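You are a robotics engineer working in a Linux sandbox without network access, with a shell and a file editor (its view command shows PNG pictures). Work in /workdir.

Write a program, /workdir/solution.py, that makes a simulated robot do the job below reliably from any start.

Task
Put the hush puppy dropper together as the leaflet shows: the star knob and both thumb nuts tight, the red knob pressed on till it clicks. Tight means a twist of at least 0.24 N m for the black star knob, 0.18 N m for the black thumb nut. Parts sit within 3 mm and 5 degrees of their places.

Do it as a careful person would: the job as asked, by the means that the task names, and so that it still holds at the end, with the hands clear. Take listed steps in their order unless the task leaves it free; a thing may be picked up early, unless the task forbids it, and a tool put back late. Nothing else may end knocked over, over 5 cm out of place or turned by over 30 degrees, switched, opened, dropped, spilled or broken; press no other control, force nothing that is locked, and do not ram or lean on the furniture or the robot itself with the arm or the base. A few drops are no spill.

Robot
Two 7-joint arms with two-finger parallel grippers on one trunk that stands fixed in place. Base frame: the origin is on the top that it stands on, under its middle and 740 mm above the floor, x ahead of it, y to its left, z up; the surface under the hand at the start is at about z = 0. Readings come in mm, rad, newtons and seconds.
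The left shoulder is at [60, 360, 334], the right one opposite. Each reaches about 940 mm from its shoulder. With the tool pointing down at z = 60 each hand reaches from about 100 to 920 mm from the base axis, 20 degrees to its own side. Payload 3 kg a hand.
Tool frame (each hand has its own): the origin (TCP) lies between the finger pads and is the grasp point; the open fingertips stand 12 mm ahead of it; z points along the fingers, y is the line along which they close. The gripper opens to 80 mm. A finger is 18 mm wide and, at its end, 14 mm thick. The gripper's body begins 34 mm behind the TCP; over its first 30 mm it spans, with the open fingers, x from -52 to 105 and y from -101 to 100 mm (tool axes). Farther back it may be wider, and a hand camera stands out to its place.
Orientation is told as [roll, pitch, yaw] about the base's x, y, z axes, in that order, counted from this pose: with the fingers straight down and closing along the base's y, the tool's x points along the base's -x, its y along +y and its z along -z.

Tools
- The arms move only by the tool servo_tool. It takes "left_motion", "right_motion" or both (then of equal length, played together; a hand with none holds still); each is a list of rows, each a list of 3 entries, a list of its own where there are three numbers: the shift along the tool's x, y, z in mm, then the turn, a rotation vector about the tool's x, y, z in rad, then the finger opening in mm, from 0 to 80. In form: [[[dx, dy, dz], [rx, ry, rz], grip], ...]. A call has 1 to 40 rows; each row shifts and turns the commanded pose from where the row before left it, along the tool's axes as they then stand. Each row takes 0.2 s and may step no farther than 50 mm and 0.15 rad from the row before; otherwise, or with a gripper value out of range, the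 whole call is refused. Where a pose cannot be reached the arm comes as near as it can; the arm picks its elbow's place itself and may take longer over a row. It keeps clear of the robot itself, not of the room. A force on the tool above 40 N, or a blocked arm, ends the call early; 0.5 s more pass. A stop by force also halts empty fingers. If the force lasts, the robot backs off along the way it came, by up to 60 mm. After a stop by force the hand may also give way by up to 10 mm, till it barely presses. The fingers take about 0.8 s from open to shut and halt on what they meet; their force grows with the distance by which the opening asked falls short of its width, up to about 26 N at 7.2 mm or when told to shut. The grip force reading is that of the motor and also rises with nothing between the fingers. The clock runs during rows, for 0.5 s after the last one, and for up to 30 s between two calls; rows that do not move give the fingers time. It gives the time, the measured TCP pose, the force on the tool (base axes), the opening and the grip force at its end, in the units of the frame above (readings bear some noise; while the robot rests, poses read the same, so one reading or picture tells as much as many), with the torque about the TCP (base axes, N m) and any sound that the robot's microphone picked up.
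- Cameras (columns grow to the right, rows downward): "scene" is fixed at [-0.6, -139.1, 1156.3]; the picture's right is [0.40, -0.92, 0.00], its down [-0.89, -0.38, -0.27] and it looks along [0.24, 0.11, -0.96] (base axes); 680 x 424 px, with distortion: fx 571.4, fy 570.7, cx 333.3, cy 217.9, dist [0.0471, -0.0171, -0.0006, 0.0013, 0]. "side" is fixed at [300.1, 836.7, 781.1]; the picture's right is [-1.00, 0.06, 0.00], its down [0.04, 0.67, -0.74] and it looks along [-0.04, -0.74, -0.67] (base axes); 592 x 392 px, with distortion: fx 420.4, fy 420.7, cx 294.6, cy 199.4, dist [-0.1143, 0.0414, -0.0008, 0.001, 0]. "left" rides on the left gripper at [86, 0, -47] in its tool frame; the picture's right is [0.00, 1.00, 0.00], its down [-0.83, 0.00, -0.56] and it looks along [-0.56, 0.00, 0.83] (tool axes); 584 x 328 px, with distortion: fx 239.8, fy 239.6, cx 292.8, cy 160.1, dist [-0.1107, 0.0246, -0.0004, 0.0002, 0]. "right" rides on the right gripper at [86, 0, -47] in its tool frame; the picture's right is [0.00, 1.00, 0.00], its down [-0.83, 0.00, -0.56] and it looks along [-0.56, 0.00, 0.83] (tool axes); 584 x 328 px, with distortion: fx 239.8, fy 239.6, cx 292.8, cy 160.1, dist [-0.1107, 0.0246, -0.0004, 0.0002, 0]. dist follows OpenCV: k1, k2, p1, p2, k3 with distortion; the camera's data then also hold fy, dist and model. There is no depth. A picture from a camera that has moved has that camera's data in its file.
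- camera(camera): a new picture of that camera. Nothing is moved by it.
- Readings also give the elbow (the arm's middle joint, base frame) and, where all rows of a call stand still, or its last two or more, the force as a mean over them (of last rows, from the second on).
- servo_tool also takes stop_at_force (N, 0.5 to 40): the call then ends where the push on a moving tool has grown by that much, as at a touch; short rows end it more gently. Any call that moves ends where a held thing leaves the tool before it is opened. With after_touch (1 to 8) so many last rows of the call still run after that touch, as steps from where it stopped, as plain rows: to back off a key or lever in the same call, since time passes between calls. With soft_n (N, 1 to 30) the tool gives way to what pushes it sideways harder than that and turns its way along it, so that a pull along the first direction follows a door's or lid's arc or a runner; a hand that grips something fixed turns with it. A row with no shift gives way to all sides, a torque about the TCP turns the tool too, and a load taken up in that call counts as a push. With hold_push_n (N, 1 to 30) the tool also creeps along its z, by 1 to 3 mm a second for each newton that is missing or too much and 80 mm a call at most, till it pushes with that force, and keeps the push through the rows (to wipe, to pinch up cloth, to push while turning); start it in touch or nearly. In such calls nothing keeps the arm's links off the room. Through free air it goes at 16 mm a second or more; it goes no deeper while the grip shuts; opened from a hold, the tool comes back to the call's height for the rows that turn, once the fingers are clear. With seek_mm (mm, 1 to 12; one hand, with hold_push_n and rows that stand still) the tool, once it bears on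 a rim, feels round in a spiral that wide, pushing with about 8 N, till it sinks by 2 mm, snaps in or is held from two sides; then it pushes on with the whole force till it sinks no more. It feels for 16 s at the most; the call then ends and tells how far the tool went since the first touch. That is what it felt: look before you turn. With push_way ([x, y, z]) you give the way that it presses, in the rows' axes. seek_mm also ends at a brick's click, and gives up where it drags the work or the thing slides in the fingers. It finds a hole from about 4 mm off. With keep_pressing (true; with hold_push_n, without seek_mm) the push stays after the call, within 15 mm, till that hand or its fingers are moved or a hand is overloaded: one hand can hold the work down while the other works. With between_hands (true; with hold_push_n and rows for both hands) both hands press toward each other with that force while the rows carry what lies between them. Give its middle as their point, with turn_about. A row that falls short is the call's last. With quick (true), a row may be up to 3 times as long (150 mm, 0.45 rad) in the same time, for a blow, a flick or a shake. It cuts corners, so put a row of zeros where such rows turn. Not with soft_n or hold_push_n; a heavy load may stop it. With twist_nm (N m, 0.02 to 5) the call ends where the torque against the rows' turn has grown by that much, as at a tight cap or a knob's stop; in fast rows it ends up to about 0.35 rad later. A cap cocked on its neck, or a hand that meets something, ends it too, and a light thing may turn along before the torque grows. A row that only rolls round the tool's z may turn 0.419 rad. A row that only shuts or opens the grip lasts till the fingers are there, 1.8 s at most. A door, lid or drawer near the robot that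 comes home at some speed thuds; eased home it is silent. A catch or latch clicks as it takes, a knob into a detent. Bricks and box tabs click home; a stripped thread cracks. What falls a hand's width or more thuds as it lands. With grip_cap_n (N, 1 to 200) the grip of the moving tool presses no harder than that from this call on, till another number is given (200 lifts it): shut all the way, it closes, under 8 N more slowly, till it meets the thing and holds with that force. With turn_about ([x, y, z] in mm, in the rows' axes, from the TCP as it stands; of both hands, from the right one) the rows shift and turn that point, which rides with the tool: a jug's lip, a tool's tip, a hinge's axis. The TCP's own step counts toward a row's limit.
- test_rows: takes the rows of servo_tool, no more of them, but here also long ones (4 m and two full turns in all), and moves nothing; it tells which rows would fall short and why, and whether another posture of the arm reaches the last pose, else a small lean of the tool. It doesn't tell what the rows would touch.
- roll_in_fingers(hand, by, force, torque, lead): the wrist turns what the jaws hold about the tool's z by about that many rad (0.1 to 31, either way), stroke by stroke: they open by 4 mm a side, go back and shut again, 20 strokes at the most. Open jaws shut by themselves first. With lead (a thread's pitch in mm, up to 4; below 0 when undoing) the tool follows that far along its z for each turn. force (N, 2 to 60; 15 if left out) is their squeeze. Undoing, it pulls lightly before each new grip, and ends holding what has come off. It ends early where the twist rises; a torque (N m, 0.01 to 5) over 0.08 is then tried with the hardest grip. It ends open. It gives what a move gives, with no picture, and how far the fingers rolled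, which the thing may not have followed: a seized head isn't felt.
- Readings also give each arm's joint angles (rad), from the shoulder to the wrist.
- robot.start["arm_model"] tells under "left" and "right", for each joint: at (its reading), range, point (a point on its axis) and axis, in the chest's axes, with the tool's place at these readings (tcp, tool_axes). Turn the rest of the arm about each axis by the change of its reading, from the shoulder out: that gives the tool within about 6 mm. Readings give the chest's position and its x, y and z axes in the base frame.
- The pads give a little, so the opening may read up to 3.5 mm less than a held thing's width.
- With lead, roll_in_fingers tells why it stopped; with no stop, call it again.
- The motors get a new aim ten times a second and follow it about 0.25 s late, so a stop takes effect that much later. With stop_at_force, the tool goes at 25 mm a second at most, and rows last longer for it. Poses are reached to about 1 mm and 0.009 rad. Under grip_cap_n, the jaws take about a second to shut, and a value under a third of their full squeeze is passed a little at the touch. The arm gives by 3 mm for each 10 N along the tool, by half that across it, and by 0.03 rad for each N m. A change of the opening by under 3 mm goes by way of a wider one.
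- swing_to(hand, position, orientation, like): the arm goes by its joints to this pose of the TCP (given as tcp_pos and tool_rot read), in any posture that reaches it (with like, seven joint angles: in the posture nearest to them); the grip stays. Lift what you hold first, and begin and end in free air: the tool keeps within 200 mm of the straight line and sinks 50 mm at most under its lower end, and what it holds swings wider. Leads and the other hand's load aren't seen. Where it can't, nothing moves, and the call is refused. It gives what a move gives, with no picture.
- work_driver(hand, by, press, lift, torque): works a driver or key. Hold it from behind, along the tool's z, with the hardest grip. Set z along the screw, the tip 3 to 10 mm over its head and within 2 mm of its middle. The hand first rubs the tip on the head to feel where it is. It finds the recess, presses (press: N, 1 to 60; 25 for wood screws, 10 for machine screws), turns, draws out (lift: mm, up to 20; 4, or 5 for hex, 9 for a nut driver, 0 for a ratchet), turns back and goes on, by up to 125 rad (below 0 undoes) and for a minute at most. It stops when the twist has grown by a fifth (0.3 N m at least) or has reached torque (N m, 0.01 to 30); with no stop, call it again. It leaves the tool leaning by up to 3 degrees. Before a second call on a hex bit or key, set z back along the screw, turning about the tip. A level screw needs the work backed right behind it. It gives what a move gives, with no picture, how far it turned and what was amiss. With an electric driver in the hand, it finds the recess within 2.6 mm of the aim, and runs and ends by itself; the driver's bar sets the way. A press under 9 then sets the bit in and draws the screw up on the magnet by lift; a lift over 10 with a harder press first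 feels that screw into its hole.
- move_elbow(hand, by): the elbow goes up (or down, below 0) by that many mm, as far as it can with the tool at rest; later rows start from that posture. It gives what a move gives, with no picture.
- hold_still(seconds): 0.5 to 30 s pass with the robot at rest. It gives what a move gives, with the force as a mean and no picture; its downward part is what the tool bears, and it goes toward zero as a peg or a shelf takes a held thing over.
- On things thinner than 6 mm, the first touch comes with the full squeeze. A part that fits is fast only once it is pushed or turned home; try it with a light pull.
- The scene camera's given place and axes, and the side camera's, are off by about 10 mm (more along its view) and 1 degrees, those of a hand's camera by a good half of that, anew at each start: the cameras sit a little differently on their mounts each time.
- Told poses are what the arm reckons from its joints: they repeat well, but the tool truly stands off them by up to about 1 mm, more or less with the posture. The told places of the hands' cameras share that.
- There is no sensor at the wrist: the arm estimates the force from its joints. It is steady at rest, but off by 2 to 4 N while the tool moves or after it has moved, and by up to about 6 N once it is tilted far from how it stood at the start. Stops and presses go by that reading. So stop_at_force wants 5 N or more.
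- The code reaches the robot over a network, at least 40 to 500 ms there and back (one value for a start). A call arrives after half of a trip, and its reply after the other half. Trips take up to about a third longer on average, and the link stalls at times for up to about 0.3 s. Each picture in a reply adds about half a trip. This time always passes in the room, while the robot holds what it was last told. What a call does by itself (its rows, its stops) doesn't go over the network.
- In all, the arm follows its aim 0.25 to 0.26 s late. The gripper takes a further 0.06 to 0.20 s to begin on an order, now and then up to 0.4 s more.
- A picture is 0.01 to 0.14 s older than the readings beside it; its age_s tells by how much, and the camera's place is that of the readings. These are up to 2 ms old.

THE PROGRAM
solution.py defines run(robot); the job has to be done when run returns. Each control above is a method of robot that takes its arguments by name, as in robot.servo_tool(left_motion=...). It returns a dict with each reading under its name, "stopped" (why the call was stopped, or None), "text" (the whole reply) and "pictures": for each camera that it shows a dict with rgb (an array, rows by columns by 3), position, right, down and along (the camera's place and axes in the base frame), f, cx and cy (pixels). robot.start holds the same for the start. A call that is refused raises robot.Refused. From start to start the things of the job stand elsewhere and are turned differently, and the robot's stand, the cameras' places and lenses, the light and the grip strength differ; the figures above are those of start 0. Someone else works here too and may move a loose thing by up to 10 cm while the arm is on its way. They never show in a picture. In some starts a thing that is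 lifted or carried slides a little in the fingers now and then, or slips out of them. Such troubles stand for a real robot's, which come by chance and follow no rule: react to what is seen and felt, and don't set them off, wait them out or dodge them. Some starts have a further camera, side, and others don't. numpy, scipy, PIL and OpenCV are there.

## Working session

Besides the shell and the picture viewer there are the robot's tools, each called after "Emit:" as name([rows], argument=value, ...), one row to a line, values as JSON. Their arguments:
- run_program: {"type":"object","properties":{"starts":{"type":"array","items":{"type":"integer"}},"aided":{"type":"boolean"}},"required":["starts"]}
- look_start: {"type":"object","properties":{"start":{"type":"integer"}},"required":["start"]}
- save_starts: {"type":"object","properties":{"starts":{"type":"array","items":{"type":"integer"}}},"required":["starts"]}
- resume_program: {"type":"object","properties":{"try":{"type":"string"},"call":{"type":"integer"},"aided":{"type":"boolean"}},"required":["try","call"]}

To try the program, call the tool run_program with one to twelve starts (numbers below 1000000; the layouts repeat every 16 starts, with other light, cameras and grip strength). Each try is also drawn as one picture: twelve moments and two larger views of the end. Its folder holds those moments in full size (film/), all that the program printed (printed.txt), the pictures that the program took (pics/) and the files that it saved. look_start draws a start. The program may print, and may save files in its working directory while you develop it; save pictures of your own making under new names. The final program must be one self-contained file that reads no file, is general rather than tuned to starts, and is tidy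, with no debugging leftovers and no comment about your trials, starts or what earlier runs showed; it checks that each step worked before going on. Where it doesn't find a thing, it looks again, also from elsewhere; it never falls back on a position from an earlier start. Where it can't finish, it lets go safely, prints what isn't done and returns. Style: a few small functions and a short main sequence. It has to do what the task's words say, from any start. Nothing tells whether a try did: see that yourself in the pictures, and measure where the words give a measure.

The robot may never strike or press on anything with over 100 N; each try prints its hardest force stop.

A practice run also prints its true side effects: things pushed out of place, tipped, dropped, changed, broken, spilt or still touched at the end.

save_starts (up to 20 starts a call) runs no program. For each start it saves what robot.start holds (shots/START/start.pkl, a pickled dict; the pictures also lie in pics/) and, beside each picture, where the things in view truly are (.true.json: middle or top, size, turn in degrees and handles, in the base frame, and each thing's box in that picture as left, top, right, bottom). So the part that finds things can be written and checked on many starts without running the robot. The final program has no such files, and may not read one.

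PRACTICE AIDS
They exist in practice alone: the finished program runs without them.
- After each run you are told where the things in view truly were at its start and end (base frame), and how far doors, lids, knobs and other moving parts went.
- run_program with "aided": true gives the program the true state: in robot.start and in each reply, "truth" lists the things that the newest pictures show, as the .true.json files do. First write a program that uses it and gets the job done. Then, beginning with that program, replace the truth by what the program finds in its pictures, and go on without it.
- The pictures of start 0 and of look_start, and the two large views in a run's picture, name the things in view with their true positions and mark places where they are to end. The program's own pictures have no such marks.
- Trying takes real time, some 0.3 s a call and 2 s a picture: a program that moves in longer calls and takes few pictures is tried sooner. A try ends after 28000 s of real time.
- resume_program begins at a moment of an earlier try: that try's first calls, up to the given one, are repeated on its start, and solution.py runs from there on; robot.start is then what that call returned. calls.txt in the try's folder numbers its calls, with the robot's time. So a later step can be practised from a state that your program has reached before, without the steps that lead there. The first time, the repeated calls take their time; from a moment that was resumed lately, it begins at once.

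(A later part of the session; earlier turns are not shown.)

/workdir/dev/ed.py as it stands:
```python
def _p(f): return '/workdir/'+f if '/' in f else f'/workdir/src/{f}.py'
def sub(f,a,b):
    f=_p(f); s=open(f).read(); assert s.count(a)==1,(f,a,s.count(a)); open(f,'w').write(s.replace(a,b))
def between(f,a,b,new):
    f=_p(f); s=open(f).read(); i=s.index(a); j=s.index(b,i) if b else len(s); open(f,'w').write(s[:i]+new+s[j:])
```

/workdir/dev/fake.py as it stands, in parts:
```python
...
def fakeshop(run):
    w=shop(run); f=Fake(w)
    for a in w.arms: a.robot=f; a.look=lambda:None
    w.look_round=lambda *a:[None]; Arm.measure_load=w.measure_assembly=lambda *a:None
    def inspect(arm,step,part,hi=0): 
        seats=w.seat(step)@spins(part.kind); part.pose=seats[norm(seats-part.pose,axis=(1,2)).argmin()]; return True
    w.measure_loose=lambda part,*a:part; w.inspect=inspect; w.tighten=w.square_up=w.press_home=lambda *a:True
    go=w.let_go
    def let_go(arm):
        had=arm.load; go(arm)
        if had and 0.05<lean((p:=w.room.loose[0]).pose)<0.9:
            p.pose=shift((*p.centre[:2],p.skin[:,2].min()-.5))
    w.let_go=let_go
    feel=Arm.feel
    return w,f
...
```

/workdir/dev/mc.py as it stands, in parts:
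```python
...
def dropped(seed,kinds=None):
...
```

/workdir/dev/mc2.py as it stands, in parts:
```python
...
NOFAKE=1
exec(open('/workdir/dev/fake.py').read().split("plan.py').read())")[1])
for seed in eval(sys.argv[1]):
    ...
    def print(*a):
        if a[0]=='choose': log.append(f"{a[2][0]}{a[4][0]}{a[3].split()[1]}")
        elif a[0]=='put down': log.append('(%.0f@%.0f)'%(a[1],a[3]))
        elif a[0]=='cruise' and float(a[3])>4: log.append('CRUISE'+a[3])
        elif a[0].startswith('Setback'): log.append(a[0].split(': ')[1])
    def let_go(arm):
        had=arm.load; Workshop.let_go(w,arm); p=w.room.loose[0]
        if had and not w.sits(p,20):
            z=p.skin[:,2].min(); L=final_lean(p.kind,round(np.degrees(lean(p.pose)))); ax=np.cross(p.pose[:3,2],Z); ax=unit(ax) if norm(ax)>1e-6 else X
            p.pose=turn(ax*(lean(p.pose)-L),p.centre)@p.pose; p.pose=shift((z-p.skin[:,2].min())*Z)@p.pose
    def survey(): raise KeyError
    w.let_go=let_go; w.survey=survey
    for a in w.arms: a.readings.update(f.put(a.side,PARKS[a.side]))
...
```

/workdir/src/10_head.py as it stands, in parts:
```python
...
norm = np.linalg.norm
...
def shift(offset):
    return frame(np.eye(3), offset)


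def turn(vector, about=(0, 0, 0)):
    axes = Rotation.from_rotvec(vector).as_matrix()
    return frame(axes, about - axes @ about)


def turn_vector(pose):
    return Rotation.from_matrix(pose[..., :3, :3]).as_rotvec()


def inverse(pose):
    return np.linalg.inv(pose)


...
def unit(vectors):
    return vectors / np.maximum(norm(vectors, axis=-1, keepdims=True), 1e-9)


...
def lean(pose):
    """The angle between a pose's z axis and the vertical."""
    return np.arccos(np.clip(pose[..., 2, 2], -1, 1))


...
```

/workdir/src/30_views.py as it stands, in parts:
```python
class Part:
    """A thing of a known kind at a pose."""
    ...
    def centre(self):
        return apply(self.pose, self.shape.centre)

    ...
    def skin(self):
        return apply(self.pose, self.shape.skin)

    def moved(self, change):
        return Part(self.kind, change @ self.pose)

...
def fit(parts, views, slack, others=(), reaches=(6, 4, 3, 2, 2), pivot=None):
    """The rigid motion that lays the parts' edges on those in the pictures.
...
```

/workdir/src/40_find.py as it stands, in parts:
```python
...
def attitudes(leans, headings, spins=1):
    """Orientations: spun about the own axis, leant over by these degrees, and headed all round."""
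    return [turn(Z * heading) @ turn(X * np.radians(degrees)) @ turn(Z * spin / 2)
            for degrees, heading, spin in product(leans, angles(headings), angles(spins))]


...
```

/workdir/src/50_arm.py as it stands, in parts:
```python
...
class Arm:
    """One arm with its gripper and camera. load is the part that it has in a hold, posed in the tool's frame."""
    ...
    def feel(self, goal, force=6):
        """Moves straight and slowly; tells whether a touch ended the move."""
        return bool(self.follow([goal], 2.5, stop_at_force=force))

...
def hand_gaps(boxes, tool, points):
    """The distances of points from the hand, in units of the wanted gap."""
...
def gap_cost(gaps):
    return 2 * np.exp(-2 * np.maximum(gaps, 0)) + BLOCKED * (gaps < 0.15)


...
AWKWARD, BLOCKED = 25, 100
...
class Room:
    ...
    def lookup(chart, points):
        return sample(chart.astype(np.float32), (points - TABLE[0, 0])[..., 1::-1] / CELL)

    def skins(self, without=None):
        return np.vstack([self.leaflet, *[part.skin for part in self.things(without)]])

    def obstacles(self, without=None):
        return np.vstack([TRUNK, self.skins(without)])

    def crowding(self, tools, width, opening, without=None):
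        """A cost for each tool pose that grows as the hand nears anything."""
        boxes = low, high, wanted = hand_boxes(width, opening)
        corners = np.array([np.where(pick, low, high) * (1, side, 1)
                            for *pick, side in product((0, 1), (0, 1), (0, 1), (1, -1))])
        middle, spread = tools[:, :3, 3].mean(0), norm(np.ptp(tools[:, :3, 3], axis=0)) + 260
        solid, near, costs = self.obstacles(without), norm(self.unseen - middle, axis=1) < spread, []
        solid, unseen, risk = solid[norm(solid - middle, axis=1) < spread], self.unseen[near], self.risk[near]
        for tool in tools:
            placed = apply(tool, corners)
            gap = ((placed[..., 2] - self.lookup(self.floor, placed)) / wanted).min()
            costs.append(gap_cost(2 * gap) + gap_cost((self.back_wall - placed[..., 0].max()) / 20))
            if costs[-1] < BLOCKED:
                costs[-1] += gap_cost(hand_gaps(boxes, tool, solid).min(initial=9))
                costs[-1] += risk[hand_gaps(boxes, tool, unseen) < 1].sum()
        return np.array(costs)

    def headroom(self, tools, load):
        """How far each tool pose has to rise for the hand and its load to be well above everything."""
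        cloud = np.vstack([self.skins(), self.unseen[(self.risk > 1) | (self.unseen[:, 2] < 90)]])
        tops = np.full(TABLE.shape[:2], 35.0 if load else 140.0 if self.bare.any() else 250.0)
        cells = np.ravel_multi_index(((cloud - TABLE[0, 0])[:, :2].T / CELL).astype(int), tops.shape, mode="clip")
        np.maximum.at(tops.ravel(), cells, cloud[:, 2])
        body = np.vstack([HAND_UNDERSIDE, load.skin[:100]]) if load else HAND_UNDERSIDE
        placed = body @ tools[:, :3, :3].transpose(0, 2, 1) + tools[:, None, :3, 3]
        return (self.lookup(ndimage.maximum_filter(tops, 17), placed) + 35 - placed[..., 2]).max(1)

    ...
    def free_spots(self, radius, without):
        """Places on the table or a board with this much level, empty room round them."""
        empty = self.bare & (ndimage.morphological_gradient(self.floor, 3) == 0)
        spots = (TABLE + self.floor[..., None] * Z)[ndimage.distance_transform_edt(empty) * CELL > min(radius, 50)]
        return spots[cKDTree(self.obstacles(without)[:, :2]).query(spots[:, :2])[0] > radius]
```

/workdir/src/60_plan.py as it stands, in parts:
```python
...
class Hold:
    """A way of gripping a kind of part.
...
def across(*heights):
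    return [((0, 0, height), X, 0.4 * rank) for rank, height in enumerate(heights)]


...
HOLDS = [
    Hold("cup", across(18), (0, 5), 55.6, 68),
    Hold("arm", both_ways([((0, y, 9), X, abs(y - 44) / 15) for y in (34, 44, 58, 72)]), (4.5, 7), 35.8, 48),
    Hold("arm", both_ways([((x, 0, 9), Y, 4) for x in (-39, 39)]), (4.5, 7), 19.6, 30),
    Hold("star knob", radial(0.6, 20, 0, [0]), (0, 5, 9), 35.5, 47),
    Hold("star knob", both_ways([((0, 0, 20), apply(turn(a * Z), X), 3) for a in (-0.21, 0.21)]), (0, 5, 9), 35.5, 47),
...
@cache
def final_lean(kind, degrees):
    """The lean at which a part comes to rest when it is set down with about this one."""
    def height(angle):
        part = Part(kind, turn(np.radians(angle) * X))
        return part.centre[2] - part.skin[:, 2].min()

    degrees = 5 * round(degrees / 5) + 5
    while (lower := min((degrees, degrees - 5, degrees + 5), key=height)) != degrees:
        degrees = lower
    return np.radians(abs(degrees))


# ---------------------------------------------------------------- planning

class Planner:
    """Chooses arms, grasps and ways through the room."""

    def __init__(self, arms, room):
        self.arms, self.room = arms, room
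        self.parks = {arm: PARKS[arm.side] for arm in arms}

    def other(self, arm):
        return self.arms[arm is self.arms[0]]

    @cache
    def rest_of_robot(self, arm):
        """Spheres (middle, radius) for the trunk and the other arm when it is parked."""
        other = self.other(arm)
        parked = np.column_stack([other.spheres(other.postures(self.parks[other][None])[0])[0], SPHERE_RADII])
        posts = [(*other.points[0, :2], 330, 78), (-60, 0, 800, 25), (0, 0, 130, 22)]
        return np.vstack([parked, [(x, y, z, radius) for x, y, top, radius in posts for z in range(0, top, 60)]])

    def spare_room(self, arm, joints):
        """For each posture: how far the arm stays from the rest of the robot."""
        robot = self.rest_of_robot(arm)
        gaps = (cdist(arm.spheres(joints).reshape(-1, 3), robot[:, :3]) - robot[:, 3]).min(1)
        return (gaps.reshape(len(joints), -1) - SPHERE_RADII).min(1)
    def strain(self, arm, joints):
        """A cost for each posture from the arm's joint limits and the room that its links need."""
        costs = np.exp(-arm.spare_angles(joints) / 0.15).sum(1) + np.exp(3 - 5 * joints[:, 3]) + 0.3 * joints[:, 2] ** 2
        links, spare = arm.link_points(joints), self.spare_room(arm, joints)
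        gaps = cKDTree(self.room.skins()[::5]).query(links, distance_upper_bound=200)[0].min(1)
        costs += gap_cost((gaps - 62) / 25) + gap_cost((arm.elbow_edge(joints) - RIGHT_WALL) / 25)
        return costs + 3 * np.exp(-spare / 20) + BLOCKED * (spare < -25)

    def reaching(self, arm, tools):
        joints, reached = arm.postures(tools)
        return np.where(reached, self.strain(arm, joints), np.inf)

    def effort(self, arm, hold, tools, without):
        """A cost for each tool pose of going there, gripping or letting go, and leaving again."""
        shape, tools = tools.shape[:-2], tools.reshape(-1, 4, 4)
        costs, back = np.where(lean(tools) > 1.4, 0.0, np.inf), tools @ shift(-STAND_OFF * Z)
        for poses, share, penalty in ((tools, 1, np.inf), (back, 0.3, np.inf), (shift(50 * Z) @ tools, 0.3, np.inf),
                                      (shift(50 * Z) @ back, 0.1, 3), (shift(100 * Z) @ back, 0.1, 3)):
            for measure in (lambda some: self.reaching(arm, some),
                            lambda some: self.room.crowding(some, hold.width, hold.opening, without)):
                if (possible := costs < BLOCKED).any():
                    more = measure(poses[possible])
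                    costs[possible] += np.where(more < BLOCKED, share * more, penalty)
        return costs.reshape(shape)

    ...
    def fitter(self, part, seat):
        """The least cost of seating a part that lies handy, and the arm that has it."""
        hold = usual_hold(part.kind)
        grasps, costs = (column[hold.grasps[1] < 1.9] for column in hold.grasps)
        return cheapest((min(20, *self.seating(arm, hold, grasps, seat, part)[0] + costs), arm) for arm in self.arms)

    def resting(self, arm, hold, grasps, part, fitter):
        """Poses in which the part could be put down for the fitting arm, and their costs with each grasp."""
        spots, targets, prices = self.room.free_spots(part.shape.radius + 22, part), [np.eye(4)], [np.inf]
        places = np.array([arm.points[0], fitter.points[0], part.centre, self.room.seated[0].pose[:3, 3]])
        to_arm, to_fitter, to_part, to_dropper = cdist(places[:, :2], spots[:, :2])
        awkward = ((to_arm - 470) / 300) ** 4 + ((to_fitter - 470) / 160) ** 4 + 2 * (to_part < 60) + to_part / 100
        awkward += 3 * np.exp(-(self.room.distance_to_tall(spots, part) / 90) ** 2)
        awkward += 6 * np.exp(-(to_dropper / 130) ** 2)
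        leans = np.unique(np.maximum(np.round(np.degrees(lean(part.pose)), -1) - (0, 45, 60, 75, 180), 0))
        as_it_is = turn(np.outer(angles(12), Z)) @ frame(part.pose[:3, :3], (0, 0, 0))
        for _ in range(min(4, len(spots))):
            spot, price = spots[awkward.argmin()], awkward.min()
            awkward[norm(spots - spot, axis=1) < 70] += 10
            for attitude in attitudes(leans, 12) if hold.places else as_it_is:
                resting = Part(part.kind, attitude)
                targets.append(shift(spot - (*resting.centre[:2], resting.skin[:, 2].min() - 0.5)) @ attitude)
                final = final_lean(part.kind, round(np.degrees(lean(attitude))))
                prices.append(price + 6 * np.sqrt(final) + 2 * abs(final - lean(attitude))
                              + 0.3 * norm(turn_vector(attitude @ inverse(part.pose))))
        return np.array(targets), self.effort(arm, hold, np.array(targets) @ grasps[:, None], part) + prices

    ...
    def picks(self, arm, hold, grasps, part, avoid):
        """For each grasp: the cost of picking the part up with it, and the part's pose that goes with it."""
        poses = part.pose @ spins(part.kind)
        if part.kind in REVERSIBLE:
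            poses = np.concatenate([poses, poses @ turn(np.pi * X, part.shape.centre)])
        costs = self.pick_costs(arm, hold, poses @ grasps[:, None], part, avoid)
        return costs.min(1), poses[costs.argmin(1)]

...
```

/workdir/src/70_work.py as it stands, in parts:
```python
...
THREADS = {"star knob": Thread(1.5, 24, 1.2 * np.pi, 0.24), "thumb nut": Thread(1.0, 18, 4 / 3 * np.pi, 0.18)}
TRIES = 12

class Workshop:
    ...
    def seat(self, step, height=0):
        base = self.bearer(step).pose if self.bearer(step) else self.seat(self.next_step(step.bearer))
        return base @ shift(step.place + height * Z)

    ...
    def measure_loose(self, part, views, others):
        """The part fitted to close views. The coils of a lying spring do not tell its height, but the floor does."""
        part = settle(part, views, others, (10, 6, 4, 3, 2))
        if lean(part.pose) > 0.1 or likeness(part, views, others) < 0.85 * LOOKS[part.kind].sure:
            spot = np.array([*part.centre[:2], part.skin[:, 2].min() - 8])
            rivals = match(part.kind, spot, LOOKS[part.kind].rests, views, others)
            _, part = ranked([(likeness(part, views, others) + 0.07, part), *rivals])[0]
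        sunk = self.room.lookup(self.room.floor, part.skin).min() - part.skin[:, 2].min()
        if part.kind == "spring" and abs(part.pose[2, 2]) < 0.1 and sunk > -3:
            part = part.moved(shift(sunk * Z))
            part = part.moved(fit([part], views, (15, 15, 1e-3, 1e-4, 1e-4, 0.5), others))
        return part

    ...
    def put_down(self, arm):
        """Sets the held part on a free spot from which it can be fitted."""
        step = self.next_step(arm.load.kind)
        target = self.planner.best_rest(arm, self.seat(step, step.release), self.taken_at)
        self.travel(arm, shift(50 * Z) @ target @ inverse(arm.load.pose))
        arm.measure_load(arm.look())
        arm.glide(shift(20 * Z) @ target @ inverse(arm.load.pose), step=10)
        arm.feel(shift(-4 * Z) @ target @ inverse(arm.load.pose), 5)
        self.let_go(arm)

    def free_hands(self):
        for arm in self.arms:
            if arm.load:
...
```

```bash
cd /workdir && cat > dev/t83.py <<'E'
NOMC=1
exec(open('/workdir/dev/mc.py').read())
for k in ('cup','star knob','thumb nut','nozzle','red knob','spring','hopper','arm'): print(k,[round(np.degrees(final_lean(k,d))) for d in range(0,181,15)])
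for seed in (113,2,9,109,6):
  run,w,part=dropped(seed); print(part.kind,part.centre); pl=w.planner; arm=w.arms[0]; _,fitter=pl.fitter(part,w.seat(w.step,w.step.release)); print('spots',len(w.room.free_spots(part.shape.radius+22,part)))
  for hold in [h for h in HOLDS if h.kind==part.kind]:
    G,c=hold.grasps; pk,_=pl.picks(arm,hold,G,part,[]); ok=np.argsort(pk+c/2)[:(pk<100).sum()]; print('hold',hold.width,len(ok))
    if not len(ok): continue
    T,R_=pl.resting(arm,hold,G[ok],part,fitter); L=np.degrees(lean(T)).round()
    for i,r in list(zip(ok,R_))[:7]: print('  ',round(np.degrees(np.arctan2(G[i,2,0],-G[i,2,2]))),G[i,:3,3].round(),'%.1f'%pk[i],{int(l):round(float(r[L==l].min()),1) for l in np.unique(L)})
E
python3 dev/t83.py
```

```text
cup [0, 0, 0, 0, 0, 85, 85, 85, 180, 180, 180, 180, 180]
star knob [0, 0, 0, 75, 75, 75, 75, 75, 180, 180, 180, 180, 180]
thumb nut [0, 0, 0, 0, 0, 0, 0, 180, 180, 180, 180, 180, 180]
nozzle [0, 0, 75, 75, 75, 75, 75, 75, 125, 125, 180, 180, 180]
red knob [0, 0, 75, 75, 75, 75, 75, 75, 75, 75, 75, 180, 180]
spring [0, 0, 90, 90, 90, 90, 90, 90, 90, 90, 180, 180, 180]
hopper [0, 0, 60, 60, 60, 60, 60, 60, 155, 155, 155, 155, 205]
arm [0, 0, 0, 0, 0, 0, 90, 190, 190, 190, 190, 190, 190]
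cup [238.07 -75.81  24.18]
spots 5697
hold 55.6 3
   -180 [ 0.  0. 13.] 0.4 {0: inf, 105: inf, 120: inf, 135: inf, 180: 13.2}
   -165 [ 0.  1. 13.] 1.9 {0: inf, 105: inf, 120: inf, 135: 15.4, 180: 14.6}
   165 [ 0. -1. 13.] 2.1 {0: inf, 105: inf, 120: inf, 135: inf, 180: 15.2}
star knob [317.54  65.92  11.95]
spots 7760
hold 35.5 0
hold 35.5 1
   165 [ 0.  2. 11.] 1.8 {0: inf, 105: inf, 120: 15.9, 135: 15.2, 180: 13.9}
thumb nut [306.08 -92.06  13.96]
spots 10099
hold 27.6 8
   -165 [ 0.  3. -2.] 0.3 {0: inf, 105: inf, 120: inf, 135: 14.1, 180: 11.6}
   -180 [0. 0. 0.] 0.3 {0: inf, 105: inf, 120: inf, 135: inf, 180: 11.5}
   -180 [0. 0. 2.] 0.6 {0: inf, 105: inf, 120: inf, 135: inf, 180: 11.8}
   -180 [ 0.  0. -2.] 0.3 {0: inf, 105: inf, 120: inf, 135: inf, 180: 11.5}
   -165 [0. 2. 0.] 0.7 {0: inf, 105: inf, 120: inf, 135: 14.6, 180: 12.1}
   165 [ 0. -3. -2.] 0.7 {0: inf, 105: inf, 120: inf, 135: inf, 180: 12.0}
   165 [ 0. -2.  0.] 1.2 {0: inf, 105: inf, 120: inf, 135: inf, 180: 12.4}
plunger [ 369.59 -114.11   20.78]
spots 4144
hold 12 0
hold 12 0
plunger [ 320.66 -105.7    20.78]
spots 4079
hold 12 0
hold 12 1
   120 [ 0. -9. 39.] 1.9 {0: inf, 15: inf, 30: inf, 45: inf, 90: inf}
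```

```bash
cd /workdir && cat > /tmp/e1.py <<'E'
exec(open('/workdir/dev/ed.py').read())
between('50_arm','''        middle, spread = tools[:, :3, 3].mean(0)''','''    def headroom''','''        placed = corners.reshape(-1, 3) @ tools[:, :3, :3].transpose(0, 2, 1) + tools[:, None, :3, 3]
        heights = (placed[..., 2] - self.lookup(self.floor, placed)) / np.tile(wanted, len(corners))
        costs = gap_cost(2 * heights.min(1)) + gap_cost((self.back_wall - placed[..., 0].max(1)) / 20)
        middle, spread = tools[:, :3, 3].mean(0), norm(np.ptp(tools[:, :3, 3], axis=0)) + 260
        solid, near = self.obstacles(without), norm(self.unseen - middle, axis=1) < spread
        solid, unseen, risk = solid[norm(solid - middle, axis=1) < spread], self.unseen[near], self.risk[near]
        for index in np.flatnonzero(costs < BLOCKED):
            costs[index] += gap_cost(hand_gaps(boxes, tools[index], solid).min(initial=9))
            costs[index] += risk[hand_gaps(boxes, tools[index], unseen) < 1].sum()
        return costs

''')
sub('60_plan','''            for measure in (lambda some: self.reaching(arm, some),
                            lambda some: self.room.crowding(some, hold.width, hold.opening, without)):''','''            for measure in (lambda some: self.room.crowding(some, hold.width, hold.opening, without),
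                            lambda some: self.reaching(arm, some)):''')
sub('60_plan','''        gaps = cKDTree(self.room.skins()[::5]).query(links, distance_upper_bound=200)[0].min(1)
''','''        solid = np.vstack([self.room.skins()[::5], self.room.unseen[self.room.risk > 1]])
        gaps = np.minimum(cKDTree(solid).query(links, distance_upper_bound=200)[0], links[..., 2] - 8).min(1)
''')
sub('60_plan','Hold("cup", across(18), (0, 5), 55.6, 68)','Hold("cup", across(18), (0, 5, 9), 55.6, 68)')
between('60_plan','''        leans = np.unique(np.maximum(''','''        return np.array(targets), self.effort''','''        ways = ways_down(part, may_turn=bool(hold.places))
        for _ in range(min(4, len(spots))):
            spot, price = spots[awkward.argmin()], awkward.min()
            awkward[norm(spots - spot, axis=1) < 70] += 10
            targets += [shift(spot) @ pose for _, pose in ways]
            prices += [price + cost for cost, _ in ways]
''')
between('60_plan','''@cache
def final_lean''','''# ---------------------------------------------------------------- planning''','''@cache
def final_lean(kind, degrees):
    """The lean at which a part comes to rest when it is set down with about this one."""
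    def height(angle):
        part = Part(kind, turn(np.radians(angle) * X))
        return part.centre[2] - part.skin[:, 2].min()

    degrees = 5 * round(degrees / 5) + 5
    while (lower := min((degrees, degrees - 5, degrees + 5), key=height)) != degrees:
        degrees = lower
    return np.radians(abs(degrees))


def toppled(part):
    """The part as it comes to rest when it is let go on its lowest point."""
    angle = lean(part.pose) - final_lean(part.kind, round(np.degrees(lean(part.pose))))
    return part.moved(turn(angle * unit(np.cross(part.pose[:3, 2], Z)), part.skin[part.skin[:, 2].argmin()]))


def ways_down(part, may_turn):
    """Costs and poses for letting a part go over the origin. The more upright it will stand, the better."""
    degrees, ways = np.round(np.degrees(lean(part.pose)), -1), []
    leans = {(max(degrees - righting, 0), 0) for righting in (0, 45, 60, 75, 180)}
    if degrees > 140:
        # To turn a part over, the hand has to lie so flat that it cannot get quite down to the table.
        leans |= {(100, 10), (90, 10), (90, 22), (85, 34), (75, 44)}
    poses = [(pose, gap) for angle, gap in leans for pose in attitudes({angle, -angle}, 12)]
    for pose, gap in poses if may_turn else [(pose @ part.pose, 0) for pose in attitudes([0], 12)]:
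        held = Part(part.kind, pose)
        final, turned = lean(toppled(held).pose), norm(turn_vector(pose @ inverse(part.pose)))
        cost = 6 * np.sqrt(final) + 9 * (final > 2) + 2 * abs(final - lean(pose)) + 0.3 * turned + gap / 10
        ways.append((cost, shift(-np.append(held.centre[:2], held.skin[:, 2].min() - 0.5 - gap)) @ pose))
    return ways


''')
sub('70_work','''        arm.feel(shift(-4 * Z) @ target @ inverse(arm.load.pose), 5)
        self.let_go(arm)
''','''        arm.feel(shift(-4 * Z) @ target @ inverse(arm.load.pose), 5)
        self.let_go(arm)
        if target is not self.taken_at:
            self.room.loose[0] = self.room.grounded(toppled(self.room.loose[0]))
''')
sub('50_arm','''    def skins(self, without=None):''','''    def grounded(self, part):
        return part.moved(shift((self.lookup(self.floor, part.skin).min() - part.skin[:, 2].min()) * Z))

    def skins(self, without=None):''')
between('70_work','        sunk = self.room.lookup','        return part\n','''        flat = self.room.grounded(part)
        if part.kind == "spring" and abs(part.pose[2, 2]) < 0.1 and part.centre[2] < flat.centre[2] + 3:
            return flat.moved(fit([flat], views, (15, 15, 1e-3, 1e-4, 1e-4, 0.5), others))
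''')
sub('70_work','TRIES = 12','TRIES = 16')
between('dev/mc2.py','    def let_go(arm):','    def survey','')
sub('dev/mc2.py','w.let_go=let_go; w.survey','TRIES=6; w.survey')
between('dev/fake.py','    go=w.let_go','    feel=Arm.feel','')
E
python3 /tmp/e1.py; export OMP_NUM_THREADS=1 OPENBLAS_NUM_THREADS=1; (timeout 500 python3 dev/mc2.py "[2,6,9,1,3,7,12,17,28,34,40,42,47,54]" > /tmp/m1 2>&1 & timeout 500 python3 dev/mc2.py "[113,100,117,127,146,149,150,152,162,151,161,165,169]" > /tmp/m2 2>&1; wait); cat /tmp/m1 /tmp/m2 | sort -k3,3 | sed 's/  */ /g' | cut -c1-210
```

```text
/workdir/src/50_arm.py:103: UserWarning: Gimbal lock detected. Setting third angle to zero since it is not possible to uniquely determine all angles.
113 023_start43 cup 180 ok rS21.5 (18@85) lS12.0 (3@35) rd3.1 31s
127 025_start46 cup 180 ok lS22.4 (24@105) lS13.5 (4@35) rd3.5 23s
149 023_start45 cup 180 ok rS20.6 (12@90) rd5.0 20s
150 025_start47 cup 180 ok rS24.5 (19@85) ld6.7 22s
162 025_start47 cup 180 ok rM25.8 (38@180) lS19.6 (13@90) rd6.7 29s
3 026_start57 cup 86 ok rS11.4 (3@45) rd3.2 16s
34 023_start35 cup 180 ok rS23.9 (25@105) rd6.2 ['strain right [342. 195. 40.] 1 edge -196 q6 0.10 err 0'] 19s
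 reply = getattr(self.robot, tool)(**arguments)
1 025_start44 plunger 93 ok lS12.4 (4@0) rd1.0 29s
151 026_start53 plunger 93 FAILED lSinf no hand can get at the plunger 4s
6 025_start44 plunger 93 ok lS21.7 (12@90) lS7.6 (2@0) rd1.0 39s
7 026_start67 spring 90 ok rS11.4 (5@15) rd1.5 31s
12 025_start50 star knob 180 ok rS23.4 (14@90) ld5.2 37s
152 025_start56 star knob 180 FAILED lM26.2 (36@180) lM26.2 (34@180) lM26.0 (33@180) lM26.2 (34@180) lM26.0 (33@180) lM26.2 136s
2 026_start61 star knob 180 FAILED rM27.5 (35@180) rM26.4 (34@180) lM26.3 (34@180) rM26.4 (34@180) lM26.3 (34@180) rM26.4 107s
100 026_start54 thumb nut 180 ok lM29.0 (37@180) rS17.5 (11@85) rd0.9 40s
117 023_start38 thumb nut 180 ok rM36.3 (35@180) rM28.1 (33@180) rS23.5 (17@85) rd0.4 48s
146 026_start63 thumb nut 180 FAILED rM28.5 (34@180) rM27.6 (33@180) rM27.7 (33@180) rM27.6 (33@180) rM27.7 (33@180) rM27.6 94s
17 026_start54 thumb nut 180 ok rM27.5 (33@180) rS22.4 (16@85) rd0.4 39s
28 025_start56 thumb nut 90 ok lS13.2 (6@90) rd0.6 22s
40 025_start47 thumb nut 180 FAILED lM29.6 (37@180) lM28.5 (36@180) lM28.1 (34@180) lM28.4 (34@180) lM28.1 (34@180) lM28.4 73s
42 023_start37 thumb nut 180 ok lM29.1 (37@180) rS19.2 (13@85) rd0.3 44s
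9 025_start39 thumb nut 180 ok lS18.2 (11@85) rd0.5 28s
```

```bash
cd /workdir && ls && wc -l src/* && cat build.sh && cat dev/x_opt.py
```

```text
build.sh
dev
pics
runs
shots
solution.py
src
start0
tab.py
v
   100 src/10_head.py
   150 src/20_shapes.py
   266 src/30_views.py
   173 src/40_find.py
   355 src/50_arm.py
   407 src/60_plan.py
   468 src/70_work.py
  1919 total
#!/bin/bash
# ./build.sh -> final (dev lines stripped); ./build.sh dev [extra files] -> with harness
cd /workdir
if [ "$1" = dev ]; then shift; cat src/*.py "$@" dev/truth.py dev/spy.py > solution.py; else cat src/*.py | grep -v '# dev$' > solution.py; fi
python3 -c "import ast;ast.parse(open('solution.py').read())"; wc -l solution.py
LIMIT = 3000
```

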